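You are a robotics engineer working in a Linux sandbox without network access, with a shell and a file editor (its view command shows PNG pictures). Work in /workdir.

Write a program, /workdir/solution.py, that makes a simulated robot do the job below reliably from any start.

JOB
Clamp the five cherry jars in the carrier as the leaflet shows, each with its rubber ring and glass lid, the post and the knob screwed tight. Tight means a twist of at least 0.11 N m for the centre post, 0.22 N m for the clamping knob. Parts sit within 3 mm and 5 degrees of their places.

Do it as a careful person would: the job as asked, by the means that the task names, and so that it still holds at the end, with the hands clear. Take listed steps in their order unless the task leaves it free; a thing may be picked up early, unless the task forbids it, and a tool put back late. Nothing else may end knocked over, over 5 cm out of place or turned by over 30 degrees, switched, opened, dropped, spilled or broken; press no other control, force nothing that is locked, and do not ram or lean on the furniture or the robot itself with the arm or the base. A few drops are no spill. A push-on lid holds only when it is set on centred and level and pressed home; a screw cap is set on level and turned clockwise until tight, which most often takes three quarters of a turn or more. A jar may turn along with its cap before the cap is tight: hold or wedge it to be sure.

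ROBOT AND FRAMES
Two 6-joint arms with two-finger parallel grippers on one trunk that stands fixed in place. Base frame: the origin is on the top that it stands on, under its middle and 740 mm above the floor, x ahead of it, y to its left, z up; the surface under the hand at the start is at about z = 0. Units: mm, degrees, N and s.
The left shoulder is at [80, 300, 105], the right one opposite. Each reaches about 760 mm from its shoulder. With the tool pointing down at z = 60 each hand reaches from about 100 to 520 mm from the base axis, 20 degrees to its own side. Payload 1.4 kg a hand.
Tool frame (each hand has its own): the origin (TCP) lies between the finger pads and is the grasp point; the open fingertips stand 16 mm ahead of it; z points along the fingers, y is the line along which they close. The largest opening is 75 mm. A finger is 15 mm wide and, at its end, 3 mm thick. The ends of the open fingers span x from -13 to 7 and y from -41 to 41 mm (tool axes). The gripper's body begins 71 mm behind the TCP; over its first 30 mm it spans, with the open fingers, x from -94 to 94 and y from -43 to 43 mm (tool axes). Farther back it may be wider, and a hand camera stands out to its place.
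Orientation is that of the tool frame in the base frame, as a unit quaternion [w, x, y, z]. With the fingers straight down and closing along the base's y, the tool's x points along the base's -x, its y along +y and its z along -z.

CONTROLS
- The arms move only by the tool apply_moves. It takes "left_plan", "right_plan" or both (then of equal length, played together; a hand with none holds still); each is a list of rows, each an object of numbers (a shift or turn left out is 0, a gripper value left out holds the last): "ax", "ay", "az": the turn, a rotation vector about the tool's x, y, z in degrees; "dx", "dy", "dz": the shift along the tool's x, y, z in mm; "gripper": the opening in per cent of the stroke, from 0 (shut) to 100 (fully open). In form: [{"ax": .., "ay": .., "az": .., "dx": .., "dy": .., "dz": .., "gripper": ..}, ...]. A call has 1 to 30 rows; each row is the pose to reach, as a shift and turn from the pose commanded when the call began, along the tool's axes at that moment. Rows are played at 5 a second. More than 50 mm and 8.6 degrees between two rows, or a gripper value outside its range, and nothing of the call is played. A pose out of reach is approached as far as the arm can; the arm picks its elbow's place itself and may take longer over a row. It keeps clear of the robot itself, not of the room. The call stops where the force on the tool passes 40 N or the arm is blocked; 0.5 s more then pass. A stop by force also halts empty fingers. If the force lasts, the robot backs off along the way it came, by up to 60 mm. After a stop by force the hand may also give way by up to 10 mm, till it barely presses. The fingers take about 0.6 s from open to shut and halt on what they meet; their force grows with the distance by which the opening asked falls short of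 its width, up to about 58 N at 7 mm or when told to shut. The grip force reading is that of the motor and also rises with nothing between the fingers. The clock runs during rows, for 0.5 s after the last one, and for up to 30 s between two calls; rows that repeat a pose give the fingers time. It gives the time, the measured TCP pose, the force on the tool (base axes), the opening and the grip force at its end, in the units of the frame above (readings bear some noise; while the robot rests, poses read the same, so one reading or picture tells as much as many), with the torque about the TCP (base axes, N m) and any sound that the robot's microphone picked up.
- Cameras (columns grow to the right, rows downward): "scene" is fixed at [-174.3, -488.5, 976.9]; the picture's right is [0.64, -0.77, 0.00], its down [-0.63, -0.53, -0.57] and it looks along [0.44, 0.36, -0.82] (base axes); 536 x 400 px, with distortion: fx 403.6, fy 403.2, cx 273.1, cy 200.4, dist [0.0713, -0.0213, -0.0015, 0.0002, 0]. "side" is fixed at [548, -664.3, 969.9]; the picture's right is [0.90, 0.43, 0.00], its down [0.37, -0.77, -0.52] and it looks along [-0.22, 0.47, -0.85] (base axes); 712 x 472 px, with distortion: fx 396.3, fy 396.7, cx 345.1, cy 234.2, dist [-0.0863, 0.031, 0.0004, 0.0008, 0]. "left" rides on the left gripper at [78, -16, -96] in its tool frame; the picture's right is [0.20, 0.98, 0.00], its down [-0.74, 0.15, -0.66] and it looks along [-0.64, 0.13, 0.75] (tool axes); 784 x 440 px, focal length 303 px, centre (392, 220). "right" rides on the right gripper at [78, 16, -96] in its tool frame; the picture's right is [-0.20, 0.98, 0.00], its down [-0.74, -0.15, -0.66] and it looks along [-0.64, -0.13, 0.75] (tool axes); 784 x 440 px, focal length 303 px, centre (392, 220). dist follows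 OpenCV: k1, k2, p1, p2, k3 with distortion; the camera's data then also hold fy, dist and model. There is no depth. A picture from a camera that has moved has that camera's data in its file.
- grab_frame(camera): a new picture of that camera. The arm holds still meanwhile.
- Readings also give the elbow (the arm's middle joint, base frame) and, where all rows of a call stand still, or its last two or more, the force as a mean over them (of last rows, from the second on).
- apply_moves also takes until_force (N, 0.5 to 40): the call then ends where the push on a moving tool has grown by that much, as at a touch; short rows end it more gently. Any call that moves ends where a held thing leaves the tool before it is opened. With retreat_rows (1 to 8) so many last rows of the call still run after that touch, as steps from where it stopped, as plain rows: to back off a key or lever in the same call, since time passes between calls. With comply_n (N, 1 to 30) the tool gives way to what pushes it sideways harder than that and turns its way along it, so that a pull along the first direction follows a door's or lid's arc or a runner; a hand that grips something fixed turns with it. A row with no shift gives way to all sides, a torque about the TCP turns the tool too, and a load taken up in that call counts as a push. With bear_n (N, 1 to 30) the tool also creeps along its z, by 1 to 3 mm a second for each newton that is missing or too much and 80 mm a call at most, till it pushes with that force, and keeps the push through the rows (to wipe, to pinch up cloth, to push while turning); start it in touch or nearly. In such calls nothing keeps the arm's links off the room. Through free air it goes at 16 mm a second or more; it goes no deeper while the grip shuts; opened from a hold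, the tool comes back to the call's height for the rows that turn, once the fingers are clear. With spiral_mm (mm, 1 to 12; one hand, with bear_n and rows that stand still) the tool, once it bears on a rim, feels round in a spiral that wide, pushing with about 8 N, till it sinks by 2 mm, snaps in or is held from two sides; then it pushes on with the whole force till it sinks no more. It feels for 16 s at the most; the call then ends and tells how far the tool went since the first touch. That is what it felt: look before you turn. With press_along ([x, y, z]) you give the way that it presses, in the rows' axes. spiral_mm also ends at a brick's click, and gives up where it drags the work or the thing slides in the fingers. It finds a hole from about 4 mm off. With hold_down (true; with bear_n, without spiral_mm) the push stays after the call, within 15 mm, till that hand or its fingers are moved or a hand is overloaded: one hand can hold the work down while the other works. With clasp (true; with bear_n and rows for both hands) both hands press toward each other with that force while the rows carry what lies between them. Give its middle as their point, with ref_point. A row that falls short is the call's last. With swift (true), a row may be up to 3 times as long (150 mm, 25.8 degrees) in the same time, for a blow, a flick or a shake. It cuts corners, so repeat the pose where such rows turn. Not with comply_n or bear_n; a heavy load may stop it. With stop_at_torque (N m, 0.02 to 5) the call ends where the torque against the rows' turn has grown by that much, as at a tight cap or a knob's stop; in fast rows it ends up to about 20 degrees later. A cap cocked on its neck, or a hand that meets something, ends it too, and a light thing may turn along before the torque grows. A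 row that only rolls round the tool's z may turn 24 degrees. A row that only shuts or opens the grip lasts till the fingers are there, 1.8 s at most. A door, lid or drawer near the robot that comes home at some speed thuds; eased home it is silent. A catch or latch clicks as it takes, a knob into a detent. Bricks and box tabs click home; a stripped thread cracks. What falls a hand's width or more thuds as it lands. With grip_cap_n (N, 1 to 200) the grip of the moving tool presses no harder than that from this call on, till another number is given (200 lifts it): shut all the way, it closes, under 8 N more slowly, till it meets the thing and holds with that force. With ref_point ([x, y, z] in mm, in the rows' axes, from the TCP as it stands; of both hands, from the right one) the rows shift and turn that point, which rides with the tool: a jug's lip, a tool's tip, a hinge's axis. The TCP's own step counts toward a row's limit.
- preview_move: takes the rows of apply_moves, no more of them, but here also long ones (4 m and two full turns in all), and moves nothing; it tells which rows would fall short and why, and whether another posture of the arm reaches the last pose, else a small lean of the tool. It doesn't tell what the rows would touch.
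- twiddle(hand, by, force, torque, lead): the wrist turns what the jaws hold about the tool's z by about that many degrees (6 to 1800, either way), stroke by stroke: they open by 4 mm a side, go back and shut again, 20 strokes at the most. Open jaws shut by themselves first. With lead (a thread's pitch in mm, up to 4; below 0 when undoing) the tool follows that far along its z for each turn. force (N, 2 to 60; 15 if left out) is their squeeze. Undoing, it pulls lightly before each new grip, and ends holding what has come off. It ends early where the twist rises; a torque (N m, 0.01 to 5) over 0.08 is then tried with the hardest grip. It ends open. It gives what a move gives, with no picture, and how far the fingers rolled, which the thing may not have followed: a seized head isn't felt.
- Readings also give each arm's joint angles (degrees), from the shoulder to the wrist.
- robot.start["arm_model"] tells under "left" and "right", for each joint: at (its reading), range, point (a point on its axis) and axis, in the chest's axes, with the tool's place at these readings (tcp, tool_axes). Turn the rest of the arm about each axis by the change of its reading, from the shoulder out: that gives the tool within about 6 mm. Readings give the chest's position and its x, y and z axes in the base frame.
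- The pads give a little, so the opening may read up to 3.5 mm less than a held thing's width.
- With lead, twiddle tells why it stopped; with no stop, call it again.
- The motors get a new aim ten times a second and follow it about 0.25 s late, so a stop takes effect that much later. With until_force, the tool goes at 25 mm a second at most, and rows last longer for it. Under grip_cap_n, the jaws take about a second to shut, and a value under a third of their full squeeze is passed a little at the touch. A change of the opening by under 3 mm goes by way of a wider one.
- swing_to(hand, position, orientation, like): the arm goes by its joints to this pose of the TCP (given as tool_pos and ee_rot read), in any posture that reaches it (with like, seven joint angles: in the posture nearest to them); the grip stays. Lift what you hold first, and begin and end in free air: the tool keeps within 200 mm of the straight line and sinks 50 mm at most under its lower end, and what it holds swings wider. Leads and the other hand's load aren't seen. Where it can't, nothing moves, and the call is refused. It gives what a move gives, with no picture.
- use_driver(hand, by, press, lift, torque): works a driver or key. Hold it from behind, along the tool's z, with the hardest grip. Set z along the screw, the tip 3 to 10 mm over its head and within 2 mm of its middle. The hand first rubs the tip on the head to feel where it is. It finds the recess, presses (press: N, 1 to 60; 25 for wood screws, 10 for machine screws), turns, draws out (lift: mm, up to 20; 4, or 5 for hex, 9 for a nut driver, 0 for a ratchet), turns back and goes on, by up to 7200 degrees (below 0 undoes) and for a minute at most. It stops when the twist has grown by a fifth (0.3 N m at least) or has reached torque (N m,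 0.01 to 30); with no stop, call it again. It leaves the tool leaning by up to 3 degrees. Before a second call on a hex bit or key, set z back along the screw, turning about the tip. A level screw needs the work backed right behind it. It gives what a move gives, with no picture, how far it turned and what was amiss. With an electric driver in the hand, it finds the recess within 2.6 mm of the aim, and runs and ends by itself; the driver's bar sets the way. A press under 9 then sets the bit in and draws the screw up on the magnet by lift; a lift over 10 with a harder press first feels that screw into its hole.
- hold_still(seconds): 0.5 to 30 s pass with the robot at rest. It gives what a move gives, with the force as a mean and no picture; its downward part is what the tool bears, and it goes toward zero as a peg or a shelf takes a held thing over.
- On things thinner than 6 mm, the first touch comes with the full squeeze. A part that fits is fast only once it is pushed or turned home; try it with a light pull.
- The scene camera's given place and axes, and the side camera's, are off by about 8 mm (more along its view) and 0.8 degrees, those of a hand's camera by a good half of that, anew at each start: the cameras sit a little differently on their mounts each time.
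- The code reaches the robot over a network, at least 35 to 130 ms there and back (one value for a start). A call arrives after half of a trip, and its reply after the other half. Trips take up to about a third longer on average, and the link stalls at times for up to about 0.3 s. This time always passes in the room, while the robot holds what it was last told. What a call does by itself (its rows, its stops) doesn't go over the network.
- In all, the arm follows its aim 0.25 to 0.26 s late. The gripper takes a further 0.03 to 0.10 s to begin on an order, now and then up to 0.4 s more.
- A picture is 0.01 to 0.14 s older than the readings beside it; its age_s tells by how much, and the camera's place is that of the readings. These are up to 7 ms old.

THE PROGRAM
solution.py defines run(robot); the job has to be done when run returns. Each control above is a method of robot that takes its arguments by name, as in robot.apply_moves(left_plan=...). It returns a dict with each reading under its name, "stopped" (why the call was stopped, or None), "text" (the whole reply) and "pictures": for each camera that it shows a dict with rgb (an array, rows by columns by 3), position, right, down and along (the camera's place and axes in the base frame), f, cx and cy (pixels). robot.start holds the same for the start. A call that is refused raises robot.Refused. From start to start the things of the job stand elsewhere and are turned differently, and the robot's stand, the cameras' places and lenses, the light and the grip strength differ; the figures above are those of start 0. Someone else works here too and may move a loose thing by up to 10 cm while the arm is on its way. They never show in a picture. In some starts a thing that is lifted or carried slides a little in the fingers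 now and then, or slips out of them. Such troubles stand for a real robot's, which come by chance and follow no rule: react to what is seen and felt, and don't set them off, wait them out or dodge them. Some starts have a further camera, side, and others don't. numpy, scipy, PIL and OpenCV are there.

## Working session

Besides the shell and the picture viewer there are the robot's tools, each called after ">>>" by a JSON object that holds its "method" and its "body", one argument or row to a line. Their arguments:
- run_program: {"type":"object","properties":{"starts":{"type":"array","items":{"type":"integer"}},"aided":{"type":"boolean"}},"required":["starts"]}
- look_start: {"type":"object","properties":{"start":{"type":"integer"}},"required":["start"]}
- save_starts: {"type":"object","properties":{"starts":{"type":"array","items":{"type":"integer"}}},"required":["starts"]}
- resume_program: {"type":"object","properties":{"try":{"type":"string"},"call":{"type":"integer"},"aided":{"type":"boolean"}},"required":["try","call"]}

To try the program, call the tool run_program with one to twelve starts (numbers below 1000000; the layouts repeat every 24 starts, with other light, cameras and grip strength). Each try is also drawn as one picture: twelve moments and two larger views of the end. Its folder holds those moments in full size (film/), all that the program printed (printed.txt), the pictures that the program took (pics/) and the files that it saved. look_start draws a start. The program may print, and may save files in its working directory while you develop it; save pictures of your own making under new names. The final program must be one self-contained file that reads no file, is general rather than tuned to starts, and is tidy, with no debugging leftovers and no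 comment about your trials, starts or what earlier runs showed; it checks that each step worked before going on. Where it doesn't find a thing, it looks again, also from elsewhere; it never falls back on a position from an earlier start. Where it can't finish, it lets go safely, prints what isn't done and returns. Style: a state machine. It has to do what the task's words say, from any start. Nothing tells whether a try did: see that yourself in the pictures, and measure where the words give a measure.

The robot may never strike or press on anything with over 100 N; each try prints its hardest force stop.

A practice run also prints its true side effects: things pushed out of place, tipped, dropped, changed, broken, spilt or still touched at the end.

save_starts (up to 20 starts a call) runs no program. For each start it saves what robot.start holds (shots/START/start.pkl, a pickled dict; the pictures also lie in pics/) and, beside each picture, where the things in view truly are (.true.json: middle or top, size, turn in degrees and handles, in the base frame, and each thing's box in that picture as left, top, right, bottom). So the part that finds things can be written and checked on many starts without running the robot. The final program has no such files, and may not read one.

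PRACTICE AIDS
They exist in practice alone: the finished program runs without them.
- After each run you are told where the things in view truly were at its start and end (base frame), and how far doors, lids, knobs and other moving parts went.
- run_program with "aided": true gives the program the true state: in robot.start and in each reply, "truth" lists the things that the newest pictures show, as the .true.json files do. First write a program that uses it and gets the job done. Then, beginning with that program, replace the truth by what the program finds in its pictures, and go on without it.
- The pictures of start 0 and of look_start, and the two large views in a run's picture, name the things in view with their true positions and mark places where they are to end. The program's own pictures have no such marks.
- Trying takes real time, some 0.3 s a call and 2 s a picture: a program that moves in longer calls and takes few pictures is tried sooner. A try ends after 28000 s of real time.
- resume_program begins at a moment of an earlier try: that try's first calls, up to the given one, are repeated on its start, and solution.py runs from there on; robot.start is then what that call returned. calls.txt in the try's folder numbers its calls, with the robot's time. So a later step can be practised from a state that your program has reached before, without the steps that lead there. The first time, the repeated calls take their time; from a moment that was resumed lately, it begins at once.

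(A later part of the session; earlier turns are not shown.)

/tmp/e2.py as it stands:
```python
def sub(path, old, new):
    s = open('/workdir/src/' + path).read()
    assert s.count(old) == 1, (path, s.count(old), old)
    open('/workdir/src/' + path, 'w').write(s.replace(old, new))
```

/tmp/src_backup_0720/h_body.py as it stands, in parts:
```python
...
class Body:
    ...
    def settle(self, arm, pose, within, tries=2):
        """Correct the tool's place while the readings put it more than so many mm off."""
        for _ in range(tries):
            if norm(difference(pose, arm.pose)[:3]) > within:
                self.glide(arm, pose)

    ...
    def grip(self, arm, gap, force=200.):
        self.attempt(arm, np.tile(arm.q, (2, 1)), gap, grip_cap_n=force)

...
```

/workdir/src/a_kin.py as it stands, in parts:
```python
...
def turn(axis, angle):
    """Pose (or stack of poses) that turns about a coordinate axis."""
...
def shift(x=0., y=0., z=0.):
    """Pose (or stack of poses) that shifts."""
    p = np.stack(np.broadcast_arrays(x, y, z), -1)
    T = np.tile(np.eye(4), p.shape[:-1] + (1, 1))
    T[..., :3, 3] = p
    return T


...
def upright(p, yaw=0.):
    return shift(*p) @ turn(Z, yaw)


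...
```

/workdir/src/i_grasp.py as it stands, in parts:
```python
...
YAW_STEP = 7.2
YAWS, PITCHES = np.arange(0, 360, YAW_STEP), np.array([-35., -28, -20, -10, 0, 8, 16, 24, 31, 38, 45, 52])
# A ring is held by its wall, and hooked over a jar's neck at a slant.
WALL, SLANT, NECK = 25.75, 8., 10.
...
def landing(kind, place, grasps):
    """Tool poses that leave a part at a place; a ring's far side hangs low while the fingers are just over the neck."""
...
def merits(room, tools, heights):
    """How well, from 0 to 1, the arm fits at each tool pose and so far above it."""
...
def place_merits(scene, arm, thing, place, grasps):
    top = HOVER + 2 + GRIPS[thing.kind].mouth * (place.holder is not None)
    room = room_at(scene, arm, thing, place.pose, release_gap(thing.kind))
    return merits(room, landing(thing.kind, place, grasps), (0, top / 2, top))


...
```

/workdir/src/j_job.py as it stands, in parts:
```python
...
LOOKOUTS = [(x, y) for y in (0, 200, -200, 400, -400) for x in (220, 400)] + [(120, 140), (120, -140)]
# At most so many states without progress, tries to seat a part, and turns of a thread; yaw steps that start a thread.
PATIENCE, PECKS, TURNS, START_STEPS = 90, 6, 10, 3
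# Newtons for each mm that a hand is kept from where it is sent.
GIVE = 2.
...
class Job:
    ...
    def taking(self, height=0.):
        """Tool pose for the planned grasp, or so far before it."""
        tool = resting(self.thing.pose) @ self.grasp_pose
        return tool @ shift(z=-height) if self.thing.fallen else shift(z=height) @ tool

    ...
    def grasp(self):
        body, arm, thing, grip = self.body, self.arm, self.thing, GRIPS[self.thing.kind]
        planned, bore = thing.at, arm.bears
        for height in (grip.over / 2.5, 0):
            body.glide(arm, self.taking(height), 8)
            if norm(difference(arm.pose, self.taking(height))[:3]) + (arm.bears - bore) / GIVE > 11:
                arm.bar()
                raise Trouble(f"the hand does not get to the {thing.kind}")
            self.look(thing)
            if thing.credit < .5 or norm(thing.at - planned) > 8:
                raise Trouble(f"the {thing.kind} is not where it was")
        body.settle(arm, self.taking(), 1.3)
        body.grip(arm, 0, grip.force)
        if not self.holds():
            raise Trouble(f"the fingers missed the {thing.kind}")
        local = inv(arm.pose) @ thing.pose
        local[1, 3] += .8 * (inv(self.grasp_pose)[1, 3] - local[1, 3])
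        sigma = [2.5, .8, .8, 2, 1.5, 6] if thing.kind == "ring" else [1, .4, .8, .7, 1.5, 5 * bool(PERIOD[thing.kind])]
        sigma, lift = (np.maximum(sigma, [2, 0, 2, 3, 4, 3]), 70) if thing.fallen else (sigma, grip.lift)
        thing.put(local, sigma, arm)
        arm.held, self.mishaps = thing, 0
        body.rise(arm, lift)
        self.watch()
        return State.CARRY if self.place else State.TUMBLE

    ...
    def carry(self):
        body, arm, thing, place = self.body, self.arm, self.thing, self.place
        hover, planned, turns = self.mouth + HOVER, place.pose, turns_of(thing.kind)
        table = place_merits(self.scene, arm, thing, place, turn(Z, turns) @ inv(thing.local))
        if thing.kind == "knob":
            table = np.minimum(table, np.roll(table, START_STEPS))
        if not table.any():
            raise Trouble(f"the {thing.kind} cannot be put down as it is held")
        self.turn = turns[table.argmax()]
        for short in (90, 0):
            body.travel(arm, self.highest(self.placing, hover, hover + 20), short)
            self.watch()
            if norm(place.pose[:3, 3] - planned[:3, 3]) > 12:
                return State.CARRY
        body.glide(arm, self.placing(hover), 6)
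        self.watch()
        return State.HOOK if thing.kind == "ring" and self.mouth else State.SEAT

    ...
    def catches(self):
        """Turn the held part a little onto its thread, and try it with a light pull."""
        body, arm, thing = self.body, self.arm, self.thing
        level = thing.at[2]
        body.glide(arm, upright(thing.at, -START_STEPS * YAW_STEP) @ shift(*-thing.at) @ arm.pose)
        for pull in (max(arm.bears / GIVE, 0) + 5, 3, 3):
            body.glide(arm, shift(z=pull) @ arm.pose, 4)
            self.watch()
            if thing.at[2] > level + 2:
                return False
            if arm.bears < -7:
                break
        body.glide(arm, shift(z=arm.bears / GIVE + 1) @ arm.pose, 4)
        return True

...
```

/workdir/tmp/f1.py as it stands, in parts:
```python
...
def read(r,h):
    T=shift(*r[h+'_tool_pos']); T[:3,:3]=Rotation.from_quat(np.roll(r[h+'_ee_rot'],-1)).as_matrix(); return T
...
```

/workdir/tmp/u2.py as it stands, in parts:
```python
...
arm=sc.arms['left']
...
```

```bash
cd /workdir && cat src/f_tfallen.py src/h_body.py; cat tmp/u2.py tmp/p2.py tmp/r1.py
```

```text
# ---------------------------------------------------------------- finding a thing that has fallen

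REVERSIBLE = ("ring", "lid", "washer")
ASKEW = 4.5


class Shot(NamedTuple):
    arm: Arm
    gap: float
    camera: np.ndarray
    rgb: np.ndarray


class View(NamedTuple):
    """A picture, its camera's pose, and its maps (edges and colour) of what no known thing accounts for."""
    picture: Picture
    camera: np.ndarray
    maps: np.ndarray


def view_for(scene, thing, shot):
    picture, view = scene.picture_of(shot.arm, shot.rgb), inv(shot.camera)
    picture.hidden = finger_mask(shot.arm.mount, shot.gap)
    known = picture.hidden.astype(np.uint8)
    lookalikes = [apply(other.pose, skin(other.kind) * 1.1) for other in scene.all(thing.kind)
                  if other is not thing and other.credit > .5]
    if thing.kind in ("post", "washer"):
        lookalikes += [np.c_[column[:2] + polar(30, np.arange(0, 360, 45)).T, np.full(8, 8)] for column in scene.rack]
        sheet, tile = scene.leaflet @ turn(Y, LEAFLET_LEAN), np.array([[0, y, z] for y in (-35, 35) for z in (-35, 35)])
        lookalikes += [apply(sheet, tile + [0, y, z]) for y in range(-190, 191, 63) for z in range(25, 300, 63)]
    for points in lookalikes:
        if apply(view, points)[:, 2].min() > 20:
            cv2.fillConvexPoly(known, cv2.convexHull(project(apply(view, points)).astype(np.int32)), 1)
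    edges = picture.map("edges") * (1 - known[..., None])
    if thing.kind not in COLOURS:
        return View(picture, shot.camera, np.dstack([edges, 0 * known]))
    colour = picture.map(thing.kind) * (1 - known)
    return View(picture, shot.camera, np.dstack([edges * cv2.dilate(colour, np.ones((7, 7)))[..., None], colour]))


def probes(kind):
    """A sample of a kind's edge points as seen from along its x, and their tangents."""
    if kind == "post":
        edges = [segment([0, side * radius, low], [0, side * radius, high], 2)
                 for side in (1, -1) for radius, low, high in ((9.9, 0, 79), (3.65, 79, 124))]
        edges += [segment([0, -9, z], [0, 9, z], 2) for z in (0, 79)]
    else:
        edges = [solid.edges(np.array([1e3, 0, 0])) for solid in SOLIDS[kind]]
    points, tangents = (np.vstack(part) for part in zip(*edges))
    chosen = np.linspace(0, len(points) - 1, 48).astype(int)
    return points[chosen], tangents[chosen]


def guesses(thing, view, rng, count=8000):
    """Poses near where the thing was lost that have one of their edges along an edge in the picture."""
    kind, (points, tangents), eye = thing.kind, probes(thing.kind), view.camera[:3, 3]
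    edges = blurred(view.maps[..., :2], 1 if kind in COLOURS else 3)
    telling = norm(edges).ravel().astype(float) ** 3 + 1e-12
    rows, columns = np.unravel_index(rng.choice(telling.size, 10 * count, p=telling / telling.sum()), SIZE[::-1])
    pixels, along = np.c_[columns, rows], polar(1, bearing(edges[rows, columns]) / 2 + 90).T
    rays, onward = (rays_of(at) @ view.camera[:3, :3].T for at in (pixels, pixels + along))
    heights = rng.uniform(0, 1, len(rays)) ** 1.5 * 130
    spots = eye + rays * ((eye[2] - heights) / np.maximum(-rays[:, 2], .01))[:, None]
    near = np.flatnonzero(norm((spots - thing.at)[:, :2]) < rng.uniform(100, 240, len(spots)))[:3 * count]
    spots, planes, probe = spots[near], np.cross(rays, onward)[near], rng.integers(len(points), size=len(near))
    tilts = rng.uniform(*((72, 108) if kind == "post" else (0, 180)), len(near)) * (rng.random(len(near)) > .2)
    leaning = turn(Y, tilts) @ turn(Z, rng.uniform(0, 360, len(near)))
    edge = (leaning[:, :3, :3] @ tangents[probe, :, None])[..., 0]
    cosines = -planes[:, 2] * edge[:, 2] / (norm(planes[:, :2]) * norm(edge[:, :2]) + 1e-12)
    aside = np.degrees(np.arccos(np.clip(cosines, -1, 1))) * rng.choice((-1, 1), len(near))
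    poses = shift(*spots.T) @ turn(Z, bearing(planes) - bearing(edge) + aside) @ leaning @ shift(*-points[probe].T)
    lowest = apply(poses, points)[..., 2].min(1)
    return poses[(lowest > -5) & (lowest < (30 if kind == "post" else 130))][:count]


def rating(kind, poses, views, blur):
    """How well edges and colour bear out each pose; nothing can lie under the table's top."""
    points, tangents = probes(kind)
    total = np.minimum(apply(poses, points)[..., 2].min(1) + 3, 0)
    for view in views:
        T = inv(view.camera) @ poses
        if kind not in ("ring", "star"):
            T = T @ turn(Z, bearing(inv(T)[:, :3, 3]))
        pixels = project(apply(T, points))
        x, y = np.moveaxis(project(apply(T, points + tangents)) - pixels, -1, 0)
        straight, skew, colour = np.moveaxis(sample(blurred(view.maps, blur), pixels), -1, 0)
        total += ((straight * (y * y - x * x) - 2 * skew * x * y) / (x * x + y * y + 1e-6) + colour / 2).mean(1)
    return total


def likely_poses(thing, views):
    """The few best poses, bred from many guesses in ever finer steps."""
    rng, kind = np.random.default_rng(0), thing.kind
    poses = np.vstack([guesses(thing, view, rng) for view in views])
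    if len(poses) < 6:
        return []
    ratings = np.hstack([rating(kind, part, views, 4) for part in np.array_split(poses, 6)])
    middle, scale = shift(z=HEIGHT[kind] / 2), np.repeat([1, 75 / max(RADIUS[kind], HEIGHT[kind] / 2)], 3)
    for keep, size in ((500, 6), (300, 5), (150, 4), (80, 3), (40, 2.2), (20, 1.6), (10, 1.2)):
        steps = rng.normal(size=(24, 6)) * rng.uniform(.2, 1, (24, 1)) * size * scale
        steps = middle @ np.array([np.eye(4), *map(pose_of, steps)]) @ inv(middle)
        poses = poses[np.argsort(-ratings)]
        cells = np.round((poses @ middle)[:, :3, 3] / (20 if kind == "post" else 3))
        broods = poses[np.sort(np.unique(cells, axis=0, return_index=True)[1])[:keep], None] @ steps
        table = rating(kind, broods.reshape(-1, 4, 4), views, size / 1.5).reshape(broods.shape[:2])
        poses, ratings = broods[np.arange(len(broods)), table.argmax(1)], table.max(1)
    return list(poses)


def polished(scene, thing, pose, views):
    """Score and pose after fitting a guess to all views together; two at least must bear it out."""
    sigma = np.array([2.5, 2.5, 2.5, 4, 4, 15 if thing.kind == "post" else 4])
    for strict in (False, thing.kind not in COLOURS):
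        fits = [scene.fit(view.camera, view.picture, thing.kind, pose, np.diag(sigma ** 2), thing) for view in views]
        fits = [fit for fit in fits if fit.in_view and fit.good and fit.agreement > .6 * strict]
        if len(fits) < 2:
            return 0, pose
        information = sum((fit.information for fit in fits), np.diag(1 / sigma ** 2))
        pose = pose @ pose_of(np.linalg.solve(information, sum(fit.pull for fit in fits)))
    rivals = [other.at for other in scene.all(thing.kind) if other is not thing and other.credit > .5]
    vacant = (to_easel(scene.leaflet, pose[None, :3, 3])[0] > 5 and apply(pose, probes(thing.kind)[0])[:, 2].min() > -6
              and all(norm(at - pose[:3, 3]) > 25 for at in rivals))
    vivid = thing.kind == "jar" or np.mean([fit.colour for fit in fits]) > .47
    return vacant * vivid * sum(fit.score * np.sqrt(fit.outline.share) for fit in fits), pose


def locate(scene, thing, shots):
    """Find a thing that may lie anyhow from several shots, and tell whether that worked."""
    kind, views = thing.kind, [view_for(scene, thing, shot) for shot in shots]
    poses = likely_poses(thing, views)
    if kind in FOOTPRINTS:
        poses += [pose for view in views[-2:] for pose in candidates(view.picture, view.camera, kind, 0)]
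    flip = shift(z=HEIGHT[kind]) @ turn(X, 180)
    if kind in ("knob", "star"):
        poses += [pose @ flip for pose in poses]
    score, pose = max((polished(scene, thing, pose, views) for pose in poses), key=itemgetter(0), default=(0, None))
    if not score:
        return False
    if kind in REVERSIBLE and tilt_of(pose) > 90:
        pose = pose @ flip
    if tilt_of(pose) > ASKEW or pose[2, 3] > 4:
        thing.put(pose, [2.5, 2.5, 2.5, 4, 4, 4], fallen=True)
    else:
        thing.put(upright([*pose[:2, 3], 0], yaw_of(pose)), flat(3, 5 * bool(PERIOD[kind])))
    thing.credit = 2
    return True


# ---------------------------------------------------------------- moving

ROW_KEYS = ("dx", "dy", "dz", "ax", "ay", "az")
SHORT = "the arm falls short of a pose"


class Trouble(Exception):
    """A step did not go as planned."""


def paced(hand, qs, steps):
    """Rows along a run of postures, each at most its step (mm) long, with a gentle start and end."""
    if not np.isfinite(qs).all():
        raise Trouble("a pose is out of reach")
    poses = forward(hand, qs)
    moves = vector_of(inv(poses[:-1]) @ poses[1:])
    steps = np.broadcast_to(steps, len(qs))
    lengths = np.maximum(norm(moves[:, :3]), 5.6 * norm(moves[:, 3:])) / np.minimum(steps[:-1], steps[1:])
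    along = np.r_[0, np.cumsum(lengths + 1e-6)]
    weights = np.ones(int(along[-1]) + 3)
    weights[[0, -2, -1]] = .5, .5, 0
    stops = np.cumsum(weights) / weights.sum() * along[-1]
    return np.stack([np.interp(stops, along, joint) for joint in qs.T], 1)


class Body:
    """The robot's controls, in terms of where the tools truly are."""

    def __init__(self, robot, scene):
        self.robot, self.scene = robot, scene
        self.take(robot.start)

    def take(self, reply):
        self.reply = reply
        for hand, arm in self.scene.arms.items():
            read = shift(*reply[hand + "_tool_pos"])
            read[:3, :3] = Rotation.from_quat(np.roll(reply[hand + "_ee_rot"], -1)).as_matrix()
            arm.moved_to(inverse(hand, read))
            arm.gap, arm.bears = reply[hand + "_finger_gap"], reply[hand + "_force"][2]
        return reply

    def attempt(self, arm, qs, gap=None, **options):
        """Play one row for each posture and return why that was stopped, if it was.

        The rows count from the measured pose, which takes out any lasting lag of the soft joints.
        """
        aim = forward(arm.hand, arm.q)
        for start in range(0, len(qs), 30):
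            poses = forward(arm.hand, qs[start:start + 30])
            rows = [dict(zip(ROW_KEYS, map(float, step))) for step in vector_of(inv(aim) @ poses)]
            if gap is not None:
                rows = [dict(row, gripper=min(100 * gap / OPEN, 100.)) for row in rows]
            try:
                reply = self.take(self.robot.apply_moves(**{arm.hand + "_plan": rows}, **options))
            except self.robot.Refused as refusal:
                raise Trouble(f"a move was refused: {refusal}")
            if reply["stopped"]:
                return reply["stopped"]
            aim = poses[-1]
            if "out of reach" in reply["text"] and norm(difference(forward(arm.hand, arm.q), aim)[:3]) > 4:
                return SHORT
        return None

    def play(self, arm, qs, gap=None):
        """Play rows that should go through; where the arm cannot follow, remember the place and come back."""
        way = np.vstack([arm.q, qs])
        stopped = self.attempt(arm, qs, gap)
        if stopped == SHORT:
            arm.bar()
            behind = way[:max(effort(way, arm.q).argmin(), 1)]
            self.attempt(arm, paced(arm.hand, np.vstack([arm.q, behind[::-1]]), 20))
        if stopped:
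            raise Trouble(stopped)

    def glide(self, arm, pose, step=15.):
        """Move the tool in a straight line."""
        start = arm.pose
        way = difference(pose, start)
        qs = arm.joints_for(np.array([nudged(start, part * way) for part in np.linspace(0, 1, 9)]))
        self.play(arm, paced(arm.hand, qs, step))

    def settle(self, arm, pose, within, tries=2):
        """Correct the tool's place while the readings put it more than so many mm off."""
        for _ in range(tries):
            if norm(difference(pose, arm.pose)[:3]) > within:
                self.glide(arm, pose)

    def sweep(self, arm, goal):
        """Go straight to a posture, high above the table."""
        self.play(arm, paced(arm.hand, np.linspace(arm.q, goal, 20), 44))

    def travel(self, arm, goal, short=0., gap=None):
        """Go to a posture by a clear way, or stop so far short of it."""
        room = Room(self.scene, arm, *{arm.gap, gap or arm.gap})
        qs = room.route(arm.q, goal) if np.isfinite(goal).all() else None
        if qs is None:
            raise Trouble("there is no clear way")
        if short:
            left = norm(forward(arm.hand, qs)[:, :3, 3] - forward(arm.hand, goal)[:3, 3]) + effort(qs, goal) / 4
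            qs = qs[:max(np.argmax(left < 1.25 * short), 1)]
        if len(qs) > 1:
            self.play(arm, paced(arm.hand, qs, np.clip(room.clearance(qs), 10, 30 if arm.held else 42)), gap)

    def rise(self, arm, height):
        """Go up as far as may be, leaning within the plane of the fingers where the joints need that."""
        leans = turn(Y, np.array([0.] if arm.held else [0, 7, -7, 14, -14, 22, -22]))
        ends = (shift(z=height * np.array([1, .75, .5, .25]))[:, None] @ arm.pose @ leans).reshape(-1, 4, 4)
        qs, room = arm.joints_for(ends), Room(self.scene, arm)
        fine = (joint_room(qs) > 1) & (room.clearance(qs) > min(room.clearance(arm.q)[0] - 3, 3))
        fine = fine if fine.any() else joint_room(qs) > 0
        if fine.any():
            self.glide(arm, ends[fine.argmax()], 9)

    def grip(self, arm, gap, force=200.):
        self.attempt(arm, np.tile(arm.q, (2, 1)), gap, grip_cap_n=force)

    def shoot(self, arm):
        return self.robot.grab_frame(camera=arm.hand)["pictures"][arm.hand]["rgb"]
exec(open('dev/load.py').read())
job,n,name=undump('runs/031_start199/ck0245_choose.pkl')
sc=job.scene
jar=[t for t in sc.all('jar') if t.at[0]>600][0]
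print(vector_of(sc.leaflet), sc.wall(), jar.at)
arm=sc.arms['left']
for at in ([681,320],[732,363],[700,400],[720,450],[750,400],[770,380]):
    jar.put(upright([*at,0]),flat(2)); jar.credit=2
    for fallen in (False,True):
        jar.fallen=fallen
        t=grasp_merits(sc,arm,jar); print(at,round(norm(np.array(at)-[60,300])),fallen,t.max(1))
    tools=jar.pose@all_grasps('jar'); print('   reach',joint_room(arm.joints_for(tools)).max(1), 'up48',joint_room(arm.joints_for(shift(z=48)@tools)).max(1)[-3:])
exec(open('dev/load.py').read())
for f in sorted(glob.glob('tmp/lay/*.pkl'))[int(sys.argv[1])::2]:
    sc=undump(f); out=[]; t0=time.time()
    for a in sc.arms.values(): a.q=PARKED[a.hand]
    if sc.one("stand") and not sc.one("post"): sc.add("post", shift(z=7), [.7, .7, .5, 1, 1, 17], sc.one("stand")).credit = 1
    for i in range(60):
        kind=next((k for k in STEPS if places_for(sc,k)),None)
        if not kind: break
        things=[t for t in sc.all(kind) if not t.placed]
        if not things:
            pl=places_for(sc,kind)[0]; t=sc.add(kind,pl.local,[1]*6,pl.holder); t.placed=True; out.append(kind+':none'); continue
        p=plan_for(sc,things,places_for(sc,kind))
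        if p is None:
            out.append(kind.upper()+':FAIL'); pl=places_for(sc,kind)[0]; things[0].put(pl.local,[1]*6,pl.holder); things[0].placed=True; continue
        out.append(f"{kind[0]}{p.arm.hand[0].upper()}{np.degrees(np.arccos(-p.grasp[2,2])):.0f}{'>' if p.place.holder is None else ''}({p.merit*10:.0f})")
        p.thing.put(p.place.local,[1]*6,p.place.holder); p.thing.placed=p.place.holder is not None
    print(int(f[-6:-4])%24,fmt(sc.one('carrier').at[:2],0),f'{time.time()-t0:.0f}s',' '.join(out),flush=True)
exec(open('dev/load.py').read())
def shots_of(run,ns,kind,near=None):
    shots=[]
    for n in ns:
        sc,h,s,tag=undump(f'runs/{run}/look{n:04d}.pkl')[:4]; s=unpack(s); arm=sc.arms[h]
        sc.follow(arm,sc.picture_of(arm,s)); shots.append((h,arm.gap,arm.camera,s))
        if len(shots)==1:
            first=min((t for t in sc.all(kind) if not t.placed),key=(lambda t:t.credit) if near is None else (lambda t: norm(t.at[:2]-near))); at=first.pose; idx=sc.things.index(first)
    thing=sc.things[idx]; thing.put(upright([*at[:2,3],0]),flat(5),fallen=True); thing.credit=0
    return sc,thing,[Shot(sc.arms[h],*r) for h,*r in shots],at
def test(run,ns,kind,out,near=None):
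    sc,thing,shots,at=shots_of(run,ns,kind,near); t0=time.time()
    views=[view_for(sc,thing,s) for s in shots]; P=np.array(likely_poses(thing,views)); t1=time.time()
    for p,r in zip(P,rating(kind,P,views,1)): 
        if len(sys.argv)>2: print('  ',fmt(apply(p,np.array([[0,0,HEIGHT[kind]/2]])),0),fmt(p[:3,2],2),round(r,2),round(polished(sc,thing,p,views)[0],2),[(f'{f.edge:.2f} {f.agreement:.2f} {f.outline.share:.1f}') for q in [polished(sc,thing,p,views)[1]] for v in views for f in [sc.fit(v.camera,v.picture,kind,q,np.diag(np.array([1,1,1,2,2,2.])**2),thing)] if f.in_view])
    ok=locate(sc,thing,shots); pose=thing.pose; print(run,ns,kind,'from',fmt(at[:3,3],0),'->',None if not ok else (fmt(pose[:3,3]),fmt(pose[:3,2],2),round(tilt_of(pose)),thing.fallen),f'{t1-t0:.1f}s {time.time()-t1:.1f}s',flush=True)
    show=pose if ok else P[0]
    for v,s in zip(views,shots):
        o=Outline(v.picture,kind,inv(v.camera)@show)
        if len(o.points)>3: out.append(crop(s[3],[o],run[-2:]+('' if ok else ' NONE'),260))
    return sc,thing
if __name__=='__main__':
    out=[]
    for run,ns,kind,*near in eval(sys.argv[1]):
        sc,thing=test(run,ns,kind,out,*near)
        if thing.credit>.5:
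            for a in sc.arms.values(): a.held=None
            t0=time.time(); pl=plan_for(sc,[thing],places_for(sc,kind))
            if pl is None: print('   no plan')
            else:
                tool=resting(thing.pose)@pl.grasp
                print('   plan',round(pl.merit,3),pl.arm.hand,'pitch',round(tilt_of(pl.grasp@DOWN)),'tool z',fmt(tool[:3,2],2),'y',fmt(tool[:3,1],2),'TUMBLE' if pl.place is None else 'SPOT' if pl.place.holder is None else 'direct',f'{time.time()-t0:.1f}s')
                if pl.place is None:
                    t0=time.time(); pl.arm.q=pl.arm.joints_for(tool); thing.put(inv(pl.grasp),flat(1),pl.arm); pl.arm.held=thing; d=dropping(sc,pl.arm,thing); L=d@thing.local
                    print('   drop at',fmt(d[:3,3],0),'tool z',fmt(d[:3,2],2),'load z',fmt(L[:3,2],2),'lowest',apply(L,skin(kind))[:,2].min().round(),f'{time.time()-t0:.1f}s')
    sheet(out,6,'tmp/a.png')
```

```bash
cd /workdir && cp -r src /tmp/src_v031 && python - <<'E'
exec(open('/tmp/e2.py').read())
sub('i_grasp.py','''YAWS, PITCHES = np.arange(0, 360, YAW_STEP), np.array([-35., -28, -20, -10, 0, 8, 16, 24, 31, 38, 45, 52])
''','''YAWS = np.arange(0, 360, YAW_STEP)
PITCHES = np.array([-35., -28, -20, -10, 0, 8, 16, 24, 31, 38, 45, 52, 59, 66])
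# Yaw steps by which the knob is turned to start its thread.
START_STEPS = 3
''')
sub('i_grasp.py','''    return merits(room, landing(thing.kind, place, grasps), (0, top / 2, top))
''','''    table = merits(room, landing(thing.kind, place, grasps), (0, top / 2, top))
    if thing.kind == "knob" and place.holder is not None:
        table = np.minimum(table, merits(room, place.pose @ turn(Z, -START_STEPS * YAW_STEP) @ grasps, (0, top / 2)))
    return table
''')
sub('j_job.py','''# At most so many states without progress, tries to seat a part, and turns of a thread; yaw steps that start a thread.
PATIENCE, PECKS, TURNS, START_STEPS = 90, 6, 10, 3
''','''# At most so many states without progress, tries to seat a part, and turns of a thread.
PATIENCE, PECKS, TURNS = 90, 6, 10
''')
sub('j_job.py','''        if thing.kind == "knob":
            table = np.minimum(table, np.roll(table, START_STEPS))
''','')
sub('j_job.py','''        body.settle(arm, self.taking(), 1.3)
        body.grip(arm, 0, grip.force)
''','''        for _ in range(2):
            kept_up = (arm.pose - self.taking())[2, 3] if arm.bears > bore + 5 else 0
            body.settle(arm, shift(z=kept_up) @ self.taking(), 1.3, 1)
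        body.grip(arm, 0, grip.force)
''')
E
python dev/build.py dev/hook.py && timeout 300 python tmp/u2.py
```

```text
2529 lines
[540.66  31.82   0.     0.     0.     6.  ] 726.182350295868 [681.18 320.28  -0.  ]
[681, 320] 621 False [0.   0.   0.   0.   0.   0.   0.   0.   0.   0.   0.   0.   0.42 0.  ]
[681, 320] 621 True [0.   0.   0.   0.   0.   0.   0.   0.   0.   0.   0.   0.62 0.42 0.  ]
   reach [-10.52 -19.36 -35.15 -99.   -99.   -99.   -99.   -99.   -99.   -99.    21.91  38.17  50.05  59.31] up48 [29.86 43.93 54.68]
[732, 363] 675 False [0.   0.   0.   0.   0.   0.   0.   0.   0.   0.   0.   0.   0.41 0.  ]
[732, 363] 675 True [0.   0.   0.   0.   0.   0.   0.   0.   0.   0.   0.   0.   0.41 0.  ]
   reach [-38.06 -99.   -99.   -99.   -99.   -99.   -99.   -99.   -99.   -99.   -99.    -0.26  24.06  37.3 ] up48 [-99.    14.64  31.56]
[700, 400] 648 False [0.   0.   0.   0.   0.   0.   0.   0.   0.   0.   0.   0.9  0.42 0.  ]
[700, 400] 648 True [0.   0.   0.   0.   0.   0.   0.   0.   0.   0.   0.   0.91 0.42 0.  ]
   reach [-20.95 -32.75 -99.   -99.   -99.   -99.   -99.   -99.   -99.   -99.    -3.93  24.14  38.8   49.38] up48 [12.89 31.82 44.41]
[720, 450] 677 False [0.  0.  0.  0.  0.  0.  0.  0.  0.  0.  0.  0.  0.4 0. ]
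[720, 450] 677 True [0.   0.   0.   0.   0.   0.   0.   0.   0.   0.   0.   0.   0.41 0.  ]
   reach [-38.37 -99.   -99.   -99.   -99.   -99.   -99.   -99.   -99.   -99.   -99.    -3.04  23.03  36.51] up48 [-99.    13.33  30.7 ]
[750, 400] 697 False [0. 0. 0. 0. 0. 0. 0. 0. 0. 0. 0. 0. 0. 0.]
[750, 400] 697 True [0. 0. 0. 0. 0. 0. 0. 0. 0. 0. 0. 0. 0. 0.]
   reach [-99.   -99.   -99.   -99.   -99.   -99.   -99.   -99.   -99.   -99.   -99.   -99.     6.16  25.23] up48 [-99.   -99.    17.99]
[770, 380] 714 False [0. 0. 0. 0. 0. 0. 0. 0. 0. 0. 0. 0. 0. 0.]
[770, 380] 714 True [0. 0. 0. 0. 0. 0. 0. 0. 0. 0. 0. 0. 0. 0.]
   reach [-99.   -99.   -99.   -99.   -99.   -99.   -99.   -99.   -99.   -99.   -99.   -99.   -99.    12.54] up48 [-99.   -99.     1.13]
```

```bash
cd /workdir && cat src/a_kin.py src/g_room.py
```

```text
"""Clamp five cherry jars in their carrier: post, jars, rings, lids, star, washer, knob.

The hand cameras find the parts by fitting the outlines of simple solids. One Kalman filter holds the parts' poses
together with the arms' own errors, so that each picture corrects both. Grasps and ways are chosen for clearance.
Job, at the end of the file, is the state machine that takes the leaflet's steps in their order.

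Units are mm and degrees; poses are 4x4 matrices in the base frame unless said otherwise.
"""
from enum import Enum
from itertools import product
from operator import itemgetter
from typing import NamedTuple

import cv2
import numpy as np
from scipy.sparse.csgraph import dijkstra
from scipy.spatial.transform import Rotation

# ---------------------------------------------------------------- poses

UP = np.array([0., 0., 1.])
X, Y, Z = 0, 1, 2


def turn(axis, angle):
    """Pose (or stack of poses) that turns about a coordinate axis."""
    a = np.radians(angle)
    i, j = (axis + 1) % 3, (axis + 2) % 3
    T = np.tile(np.eye(4), np.shape(a) + (1, 1))
    T[..., i, i] = T[..., j, j] = np.cos(a)
    T[..., j, i] = np.sin(a)
    T[..., i, j] = -np.sin(a)
    return T


def shift(x=0., y=0., z=0.):
    """Pose (or stack of poses) that shifts."""
    p = np.stack(np.broadcast_arrays(x, y, z), -1)
    T = np.tile(np.eye(4), p.shape[:-1] + (1, 1))
    T[..., :3, 3] = p
    return T


def pose_of(v):
    """Pose from a shift and a rotation vector."""
    T = shift(*v[:3])
    T[:3, :3] = cv2.Rodrigues(np.radians(np.asarray(v[3:], float)))[0]
    return T


def vector_of(T):
    """Shift and rotation vector of a pose."""
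    return np.concatenate([T[..., :3, 3], Rotation.from_matrix(T[..., :3, :3]).as_rotvec(degrees=True)], -1)


def inv(T):
    return np.linalg.inv(T)


def apply(T, points):
    return points @ np.swapaxes(T[..., :3, :3], -1, -2) + T[..., None, :3, 3]


def nudged(T, v):
    """Pose T shifted and turned about its own origin by v, in the outer axes."""
    out = pose_of(np.r_[0, 0, 0, v[3:]]) @ T
    out[:3, 3] = T[:3, 3] + v[:3]
    return out


def difference(A, B):
    """The v for which nudged(B, v) is A."""
    v = vector_of(A @ inv(B))
    v[..., :3] = A[..., :3, 3] - B[..., :3, 3]
    return v


def adjoint(T):
    """Matrix that takes a small step in T's axes into the outer axes."""
    A = np.kron(np.eye(2), T[:3, :3])
    A[:3, 3:] = np.radians(np.cross(T[:3, 3], T[:3, :3].T).T)
    return A


def norm(v):
    return np.linalg.norm(v, axis=-1)


def wrap(angle, period=360.):
    return (angle + period / 2) % period - period / 2


def polar(radius, angle):
    return radius * np.array([np.cos(np.radians(angle)), np.sin(np.radians(angle))])


def bearing(v):
    return np.degrees(np.arctan2(v[..., 1], v[..., 0]))


def yaw_of(T):
    return bearing(T[..., :3, 0])


def tilt_of(T):
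    return np.degrees(np.arccos(np.clip(T[..., 2, 2], -1, 1)))


def upright(p, yaw=0.):
    return shift(*p) @ turn(Z, yaw)


# ---------------------------------------------------------------- arm kinematics

SIDE = {"left": 1, "right": -1}
OTHER = {"left": "right", "right": "left"}
DOWN = turn(Y, 180)
WRIST_TO_TCP = np.array([44., 0., 166.3])
UPPER_ARM, FOREARM, WRIST_LINK = 264., np.array([245., 60.]), 74.
Q_LOW = np.array([-140., -85., 8., -88., -88., -118.])
Q_HIGH = np.array([140., 115., 172., 88., 88., 118.])
CAMERA = pose_of([78.2, 16.2, -96.5, -29.501, -36.25, 96.817])


def base_of(hand):
    return np.array([60., 300. * SIDE[hand], 105.])


def links(hand, q):
    """Frames of the six joints and of the tool."""
    q = np.asarray(q, float)
    frames = [shift(*base_of(hand)) @ turn(Z, q[..., 0])]
    frames.append(frames[-1] @ shift(20) @ turn(Y, q[..., 1]))
    frames.append(frames[-1] @ shift(z=UPPER_ARM) @ turn(Y, q[..., 2] - 90))
    frames.append(frames[-1] @ shift(FOREARM[0], 0, FOREARM[1]) @ turn(Y, q[..., 3] - 90))
    frames.append(frames[-1] @ shift(z=-WRIST_LINK) @ turn(X, -q[..., 4]))
    frames.append(frames[-1] @ turn(Z, -q[..., 5]))
    frames.append(frames[-1] @ DOWN @ shift(*WRIST_TO_TCP))
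    return frames


def forward(hand, q):
    return links(hand, q)[-1]


def inverse(hand, T):
    """Joint angles for a tool pose (or a stack of them); NaN where it is too far."""
    w = T[..., :3, 3] - T[..., :3, :3] @ WRIST_TO_TCP - base_of(hand)
    q1 = bearing(w)
    M = turn(Z, -q1) @ T @ DOWN
    q5 = np.arcsin(np.clip(M[..., 1, 2], -1, 1))
    q6 = -np.arctan2(M[..., 1, 0], M[..., 1, 1])
    pitch = np.arctan2(M[..., 0, 2], M[..., 2, 2])
    out = np.hypot(w[..., 0], w[..., 1]) - 20 + WRIST_LINK * np.sin(pitch)
    up = w[..., 2] + WRIST_LINK * np.cos(pitch)
    fore = norm(FOREARM)
    c = (out ** 2 + up ** 2 - UPPER_ARM ** 2 - fore ** 2) / (2 * UPPER_ARM * fore)
    elbow = np.arccos(np.where(np.abs(c) < 1, c, np.nan))
    q2 = np.arctan2(out, up) - np.arctan2(fore * np.sin(elbow), UPPER_ARM + fore * np.cos(elbow))
    q3 = elbow + np.arctan2(FOREARM[1], FOREARM[0])
    return np.degrees(np.stack([np.radians(q1), q2, q3, pitch + np.pi - q2 - q3, q5, q6], -1))


def joint_room(q):
    """Degrees to the nearest joint limit; a nearly stretched elbow counts as one."""
    room = np.minimum((q - Q_LOW).min(-1), (Q_HIGH - q).min(-1))
    return np.nan_to_num(np.minimum(room, q[..., 2] - 30), nan=-99.)


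# ---------------------------------------------------------------- keeping clear of the room

OPEN, SPILLING = 75., 22.
# Sections of a finger: place along the tool, rear edge, thickness.
FINGER_SECTIONS = [(16, -4.4, 2.8), (9, -11, 4), (2, -17, 5), (-5, -23, 6.3), (-11, -29, 7.4), (-24, -40, 12.5),
                   (-36, -53, 17.5), (-48, -70, 22.5), (-60, -94, 24.3), (-72, -94, 24.3)]
FINGER = np.array([[x, y, z] for z, rear, thick in FINGER_SECTIONS
                   for x in np.linspace(rear, 7, 2 + int((7 - rear) / 13)) for y in (0, thick)])
BODY_BALLS = np.array([[x, y, -86, 15] for x in (-78, -55, -32, -9) for y in (-32, 0, 32)]
                      + [[-44, 0, z, 36] for z in (-112, -140, -166)])
CAMERA_BALLS = np.array([[x, y, -11, 13] for x in (-12, 12) for y in (-12, 12)] + [[0, 34, -22, 11], [0, 58, -30, 11]])
# The robot's mast, and each arm's foot with the plate under it, as columns.
TRUNK = np.array([[0, 0, 50, 50], [-5, 0, 38, 110], [-30, 0, 35, 1500]]
                 + [[60, 300 * side + y, 43, 10 if y else 130] for side in (1, -1) for y in (-65, 0, 65)], float)
# The robot keeps these balls of its right hand out of these rods (joint that carries it, two ends, radius).
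GUARDED_FINGER = np.array([[-5, -1, -5, 23], [-5, 15, -57, 25], [-75, 10, -64, 29]])
GUARDED_HAND = np.array([[-58, 0, -85, 53], [90, 19, -116, 19], [63, 17, -107, 20]])
GUARDS = [(None, (60, -370, 35), (59, -225, 34), 35), (None, (60, 370, 35), (59, 225, 34), 43),
          (None, (-31, -7, 0), (-80, -17, 61), 82), (None, (-13, -1, 77), (-202, -11, 476), 34),
          (0, (-5, 0, -37), (17, 7, -6), 40), (1, (-15, 2, 7), (-36, -20, 259), 57)]
MIRRORED = {"right": np.ones(6), "left": np.array([-1., 1, 1, 1, -1, -1])}
PARKED = {hand: signs * [-45, -15, 80, 70, 0, 0] for hand, signs in MIRRORED.items()}


def hand_balls(hand):
    """Balls (centre and radius, tool frame) that cover a gripper's body and camera."""
    return np.vstack([BODY_BALLS, np.c_[apply(nominal_mount(hand), CAMERA_BALLS[:, :3]), CAMERA_BALLS[:, 3]]])


def arm_balls(arm, q):
    """Centres and radii of balls that cover an arm, fingers aside."""
    frames = arm.true_links(q)
    shoulder, elbow, wrist = (frame[..., None, :3, 3] for frame in frames[1:4])
    hand = hand_balls(arm.hand)
    along = np.array([0, .25, .5, .75, 1])[:, None]
    centres = [apply(frames[6], hand[:, :3]), frames[4][..., None, :3, 3], elbow + (wrist - elbow) * along,
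               shoulder + (elbow - shoulder) * along[2:4]]
    return np.concatenate(centres, -2), np.r_[hand[:, 3], 42, 52, 38, 38, 38, 48, 42, 42]


def to_guards(hand, qs, gap):
    """How far a hand is from where the robot would stop it for meeting its own body."""
    frames, finger = links("right", qs * MIRRORED[hand]), GUARDED_FINGER + [0, gap / 2, 0, 0]
    balls, distances = np.vstack([finger, finger * [1, -1, 1, 1], GUARDED_HAND]), []
    for joint, start, end, radius in GUARDS:
        centres = apply(frames[6] if joint is None else inv(frames[joint]) @ frames[6], balls[:, :3]) - start
        rod = np.subtract(end, start)
        along = np.clip(centres @ rod / (rod @ rod), 0, 1)
        distances.append(norm(centres - along[..., None] * rod) - balls[:, 3] - radius)
    return np.min(distances, (0, -1))


def finger_points(gap):
    return np.vstack([(FINGER + [0, gap / 2, 0]) * [1, side, 1] for side in (1, -1)])


def skin(kind):
    """Points on the rims of a kind's columns."""
    return np.array([[*(polar(radius, angle) + [x, y]), z] for x, y, radius, top in COLUMNS[kind]
                     for angle in np.linspace(0, 360, 3 + int(radius / 2.5), endpoint=False)
                     for z in np.linspace(0, top, 1 + int(top / 30 + .75))])


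def columns_of(kind, pose):
    """Upright columns (x, y, radius, top) that cover a thing at this pose."""
    if tilt_of(pose) > 12:
        points = apply(pose, skin(kind))
        return np.c_[points[:, :2], np.full(len(points), 5), points[:, 2]]
    columns = np.array(COLUMNS[kind], float)
    tops = apply(pose, columns[:, [0, 1, 3]])
    return np.c_[tops[:, :2], columns[:, 2], tops[:, 2]]


def to_columns(points, columns):
    """Distance from each point to the nearest column."""
    low, high = np.nanmin(points, (0, 1)) - 110, np.nanmax(points, (0, 1)) + 110
    near = ((columns[:, :2] + columns[:, 2:3] > low[:2]) & (columns[:, :2] - columns[:, 2:3] < high[:2])).all(1)
    x, y, radius, top = columns[near & (columns[:, 3] > low[2])].T.astype(np.float32)
    points = points.astype(np.float32)
    out = np.hypot(points[..., :1] - x, points[..., 1:2] - y) - radius
    over = points[..., 2:] - top
    return np.where((out > 0) & (over > 0), np.hypot(out, over), np.maximum(out, over)).min(-1, initial=110)


class Room:
    """What one arm has to keep clear of while the other is parked.

    Fingers and load may touch the snug things and what is lower than floor; all else they may graze by so many mm.
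    """

    def __init__(self, scene, arm, *gaps, snug=(), gone=(), empty=False, floor=0., graze=0.):
        gaps = gaps or [arm.gap]
        self.arm, self.floor, self.graze, self.gap = arm, floor, graze, max(gaps)
        self.points = np.vstack([finger_points(gap) for gap in gaps])
        load = None if empty else arm.held
        self.level = load.local if load and load.kind == "jar" and tilt_of(load.pose) < 45 else None
        if load:
            self.points = np.vstack([self.points, apply(load.local, skin(load.kind))])
        things = [thing for thing in scene.things if thing is not arm.held and thing not in gone]
        columns = {thing: columns_of(thing.kind, thing.pose) for thing in things}
        other = scene.arms[OTHER[arm.hand]]
        self.everything = np.vstack([TRUNK, scene.rack, *columns.values()])
        others = np.vstack([TRUNK, scene.rack, *[columns[thing] for thing in things if thing not in snug]])
        self.others = others[others[:, 3] > floor]
        self.leaflet, self.wall = scene.leaflet, scene.wall()
        centres, radii = arm_balls(other, PARKED[other.hand])
        fingers = apply(other.true_pose(PARKED[other.hand]), np.array([[-10., 0, -25]]))
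        self.other_arm = np.vstack([centres, fingers]), np.r_[radii, 60]

    def to_furniture(self, points, every):
        distance = self.wall - points[..., 0]
        if self.leaflet is not None:
            distance = np.minimum(distance, to_easel(self.leaflet, points))
        centres, radii = self.other_arm
        near = norm(centres - points.mean(-2, keepdims=True)).min(0) < 450
        if near.any():
            apart = norm(points[..., ::every, None, :] - centres[near]) - radii[near] - 52
            distance[..., ::every] = np.minimum(distance[..., ::every], apart.min(-1))
        return distance

    def clearance(self, qs):
        """Least distance to anything for each set of joint angles; far below zero beyond the joints' range."""
        qs = np.reshape(qs, (-1, 6))
        result, valid = np.full(len(qs), -99.), joint_room(qs) > 0
        if valid.any():
            centres, radii = arm_balls(self.arm, qs[valid])
            body = np.minimum.reduce([to_columns(centres, self.everything), centres[..., 2],
                                      self.to_furniture(centres, 1)]) - radii
            points = apply(self.arm.true_pose(qs[valid]), self.points)
            tips = np.minimum.reduce([to_columns(points, self.others), points[..., 2] + 50 * (self.floor > 0),
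                                      self.to_furniture(points, 3)]) + self.graze
            barred = np.maximum(effort(qs[valid, None], self.arm.barred).min(1, initial=200) - 30, 0)
            guards = to_guards(self.arm.hand, qs[valid], self.gap) + 1
            result[valid] = np.minimum.reduce([body.min(1), tips.min(1), guards, barred])
        return result

    def levelled(self, qs):
        """The same postures, but with a held jar as upright as the joints allow."""
        if self.level is None:
            return qs
        load = self.arm.true_pose(qs) @ self.level
        level = self.arm.joints_for(shift(*load[:, :3, 3].T) @ turn(Z, yaw_of(load)) @ inv(self.level))
        return np.clip(np.where(np.isfinite(level).all(1, keepdims=True), level, qs), Q_LOW + 1.5, Q_HIGH - 1.5)

    def slant(self, qs):
        """Tilt of a held jar."""
        return np.zeros(len(qs)) if self.level is None else tilt_of(self.arm.true_pose(qs) @ self.level)

    def headroom(self, qs, ends):
        """Height of fingers and load over a jar that might stand anywhere but near the ends of the way."""
        poses = self.arm.true_pose(qs)
        away = norm(poses[:, None, :2, 3] - self.arm.true_pose(ends)[:, :2, 3]).min(1)
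        return apply(poses, self.points)[..., 2].min(1) + 15 - np.clip(away - 30, 0, HEIGHT["jar"])

    def line(self, a, b):
        qs = np.linspace(a, b, 3 + int(effort(a, b) / 14))
        qs[1:-1] = self.levelled(qs[1:-1])
        return qs

    def vias(self, a, b, count):
        """Postures to pass through: above and beside both ends, and high ones between them."""
        rng = np.random.default_rng(count)
        steps = np.array([[0, 0, z] for z in (15, 35, 60, 95)]
                         + [[*polar(r, angle), z] for angle in range(0, 360, 45) for r, z in ((60, 10), (110, 45))])
        near = [self.arm.joints_for(shift(*steps.T) @ self.arm.true_pose(q)) for q in (a, b)]
        between = a + (b - a) * rng.uniform(0, 1, (count, 1)) + rng.normal(0, 1, (count, 6)) * [14, 16, 14, 14, 10, 20]
        between = np.clip(between - [0, 12, 0, 4, 0, 0], Q_LOW + 4, Q_HIGH - 4)
        qs = np.vstack(near + [self.levelled(between)])
        clear = self.clearance(qs) * (joint_room(qs) > 1) * (self.slant(qs) < SPILLING)
        return qs[(clear > 15) | (clear > 3) & (np.arange(len(qs)) < 2 * len(steps))]

    def price(self, qs, ends, least):
        """What a straight piece of way costs in length and risk; inf if it is not clear."""
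        clear, slant = self.clearance(qs), self.slant(qs)
        if clear[1:-1].min() < least or slant[1:-1].max() > SPILLING:
            return np.inf
        risk = 12 * np.exp(-np.maximum(clear, 0) / 9) + 2 * ramp(self.headroom(qs, ends), 35, 0) + (slant / 8) ** 2
        return effort(qs[0], qs[-1]) * (1 + risk.mean()) + 25

    def route(self, a, b):
        """Postures from a to b with as much room as a short way allows, or None.

        Pieces are priced only as needed, and those not yet priced look less and less promising.
        """
        least = min(5, *(self.clearance([a, b]) - 1.5))
        for count in (30, 120):
            nodes = np.vstack([a, b, self.vias(a, b, count)])
            hopes = effort(nodes[:, None], nodes[None]) * 1.25 + 25
            prices = np.full_like(hopes, np.nan)
            for tries in range(4 * count):
                costs = np.where(np.isnan(prices), hopes * (1 + tries / 40), prices)
                total, previous = dijkstra(costs, indices=1, return_predecessors=True)
                if not np.isfinite(total[0]):
                    break
                path = [0]
                while path[-1] != 1:
                    path.append(previous[path[-1]])
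                pieces = {(i, j): self.line(nodes[i], nodes[j]) for i, j in zip(path, path[1:])}
                fresh = [piece for piece in pieces if np.isnan(prices[piece])]
                if not fresh:
                    return np.vstack([a] + [qs[1:] for qs in pieces.values()])
                for i, j in fresh:
                    prices[i, j] = prices[j, i] = self.price(pieces[i, j], nodes[:2], least)
        return None


def effort(a, b):
    """About how far the hand's parts travel between two postures."""
    return norm((a - b) * [7, 7, 6, 4, 3, 2])
```

```bash
cd /workdir && python - <<'E'
exec(open('/tmp/e2.py').read())
sub('i_grasp.py','''YAWS = np.arange(0, 360, YAW_STEP)
PITCHES = np.array([-35., -28, -20, -10, 0, 8, 16, 24, 31, 38, 45, 52, 59, 66])
# Yaw steps by which the knob is turned to start its thread.
START_STEPS = 3
''','''YAWS, PITCHES = np.arange(0, 360, YAW_STEP), np.array([-35., -28, -20, -10, 0, 8, 16, 24, 31, 38, 45, 52, 59])
# The knob is turned by this angle to start its thread.
START_TURN = -3 * YAW_STEP
''')
sub('i_grasp.py','''    table = merits(room, landing(thing.kind, place, grasps), (0, top / 2, top))
    if thing.kind == "knob" and place.holder is not None:
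        table = np.minimum(table, merits(room, place.pose @ turn(Z, -START_STEPS * YAW_STEP) @ grasps, (0, top / 2)))
    return table
''','''    turns = (0, START_TURN) if thing.kind == "knob" and place.holder is not None else (0,)
    return np.min([merits(room, landing(thing.kind, place, turn(Z, angle) @ grasps), (0, top / 2, top))
                   for angle in turns], 0)
''')
sub('j_job.py','upright(thing.at, -START_STEPS * YAW_STEP)','upright(thing.at, START_TURN)')
E
grep -n START_STEPS src/*.py dev/*.py; python dev/build.py dev/hook.py; python dev/tr.py 031_start199 245-285 | cut -c1-200 | head -70
```

```text
2527 lines
 245 LOOK seen rel[-0.7 0.2 0.7] tilt 0.1 yaw -0 crrrJrJjklP
OFFSET True [0.7 0.7 0.1 0.0] [250 54 46]y162t0
245 CHOOSE t=512
245 SEARCH jar t=512
 246 23r F[-4 0 -2] Tz 0.03 gap 75.0/0
 247 LOOK seen j
247 CHOOSE t=520
247 APPROACH jar left at [681 320 -0] pitch 52 -> SPOT[310 460 0] FALLEN tilt 0 t=520
 248 7r hand[-75.1 114.0 68.4 10.4 4.8 12.6] F[1 0 1] Tz 0.02 gap 66.0/0
 249 LOOK seen hand[-74.0 115.2 67.7 10.7 4.8 12.9] j
 250 5r hand[-43.0 25.8 39.9 0.5 -0.3 -0.2] F[0 0 1] Tz 0.03 gap 66.0/0
 251 LOOK seen hand[-42.6 26.9 39.6 0.5 -0.2 -0.1] j
251 GRASP jar t=527
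 252 8r hand[-13.4 3.5 13.1 -0.5 -0.2 -0.6] F[-4 0 -1] Tz 0.01 gap 66.0/0
 253 LOOK UNSEEN hand[-13.4 3.5 13.1 -0.5 -0.2 -0.6]
TROUBLE the jar is not where it was
253 RECOVER jar t=530
 254 2r rel[371.0 -139.8 -0.0] tilt 0.0 yaw -0 F[0 1 1] Tz 0.01 gap 75.0/0
 255 7r rel[371.0 -139.8 -0.0] tilt 0.0 yaw -0 F[-2 0 -0] Tz -0.01 gap 75.0/0
 256 LOOK UNSEEN rel[371.0 -139.8 -0.0] tilt 0.0 yaw -0
256 CHOOSE t=534
256 SEARCH jar t=534
 257 14r F[-1 1 -1] Tz 0.00 gap 75.0/0
 258 LOOK UNSEEN
258 CHOOSE t=537
258 SEARCH jar t=537
 259 12r F[3 -0 1] Tz 0.00 gap 75.0/0
 260 LOOK UNSEEN
LOCATE jar 3 False [681 320 -0] tilt 0 fallen
260 CHOOSE t=541
260 SEARCH jar t=541
 261 10r F[7 1 2] Tz -0.09 gap 75.0/0
 262 LOOK UNSEEN
LOCATE jar 4 False [681 320 -0] tilt 0 fallen
262 CHOOSE t=547
262 SEARCH jar t=547
 263 8r F[-1 -1 -1] Tz 0.00 gap 75.0/0
 264 LOOK UNSEEN rr
LOCATE jar 5 True [728 364 0] tilt 0 flat
264 CHOOSE t=554
264 SEARCH jar t=554
 265 7r F[0 0 2] Tz -0.02 gap 75.0/0
 266 LOOK UNSEEN
266 CHOOSE t=562
266 SEARCH jar t=562
 267 7r F[2 1 0] Tz -0.03 gap 75.0/0
 268 LOOK UNSEEN
LOCATE jar 5 True [776 371 32] tilt 70 fallen
268 CHOOSE t=564
268 SEARCH jar t=564
 269 7r F[-5 -1 -0] Tz 0.05 gap 75.0/0
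 270 LOOK UNSEEN
270 CHOOSE t=572
270 SEARCH jar t=572
 271 4r F[1 1 0] Tz -0.01 gap 75.0/0
 272 LOOK UNSEEN
LOCATE jar 5 False [776 371 32] tilt 70 fallen
272 CHOOSE t=574
272 SEARCH jar t=574
 273 6r F[-4 -1 -1] Tz 0.02 gap 75.0/0
 274 LOOK UNSEEN
LOCATE jar 5 True [788 379 28] tilt 73 fallen
 275 LOOK seen j
275 CHOOSE t=581
275 APPROACH jar left at [788 379 27] pitch 20 -> [259 -21 8] FALLEN tilt 73 t=581
 276 LOOK seen hand[-79.0 -16.3 77.0 36.0 9.3 -31.6] j
 277 12r hand[-54.9 2.4 29.3 0.1 0.9 -0.5] F[3 -0 0] Tz 0.01 gap 66.0/0
 278 LOOK UNSEEN hand[-54.9 2.4 29.3 0.1 0.9 -0.5]
278 GRASP jar t=593
 279 8r hand[-14.2 1.0 18.2 0.1 -1.5 -0.2] F[-4 0 1] Tz 0.00 gap 66.2/1
```

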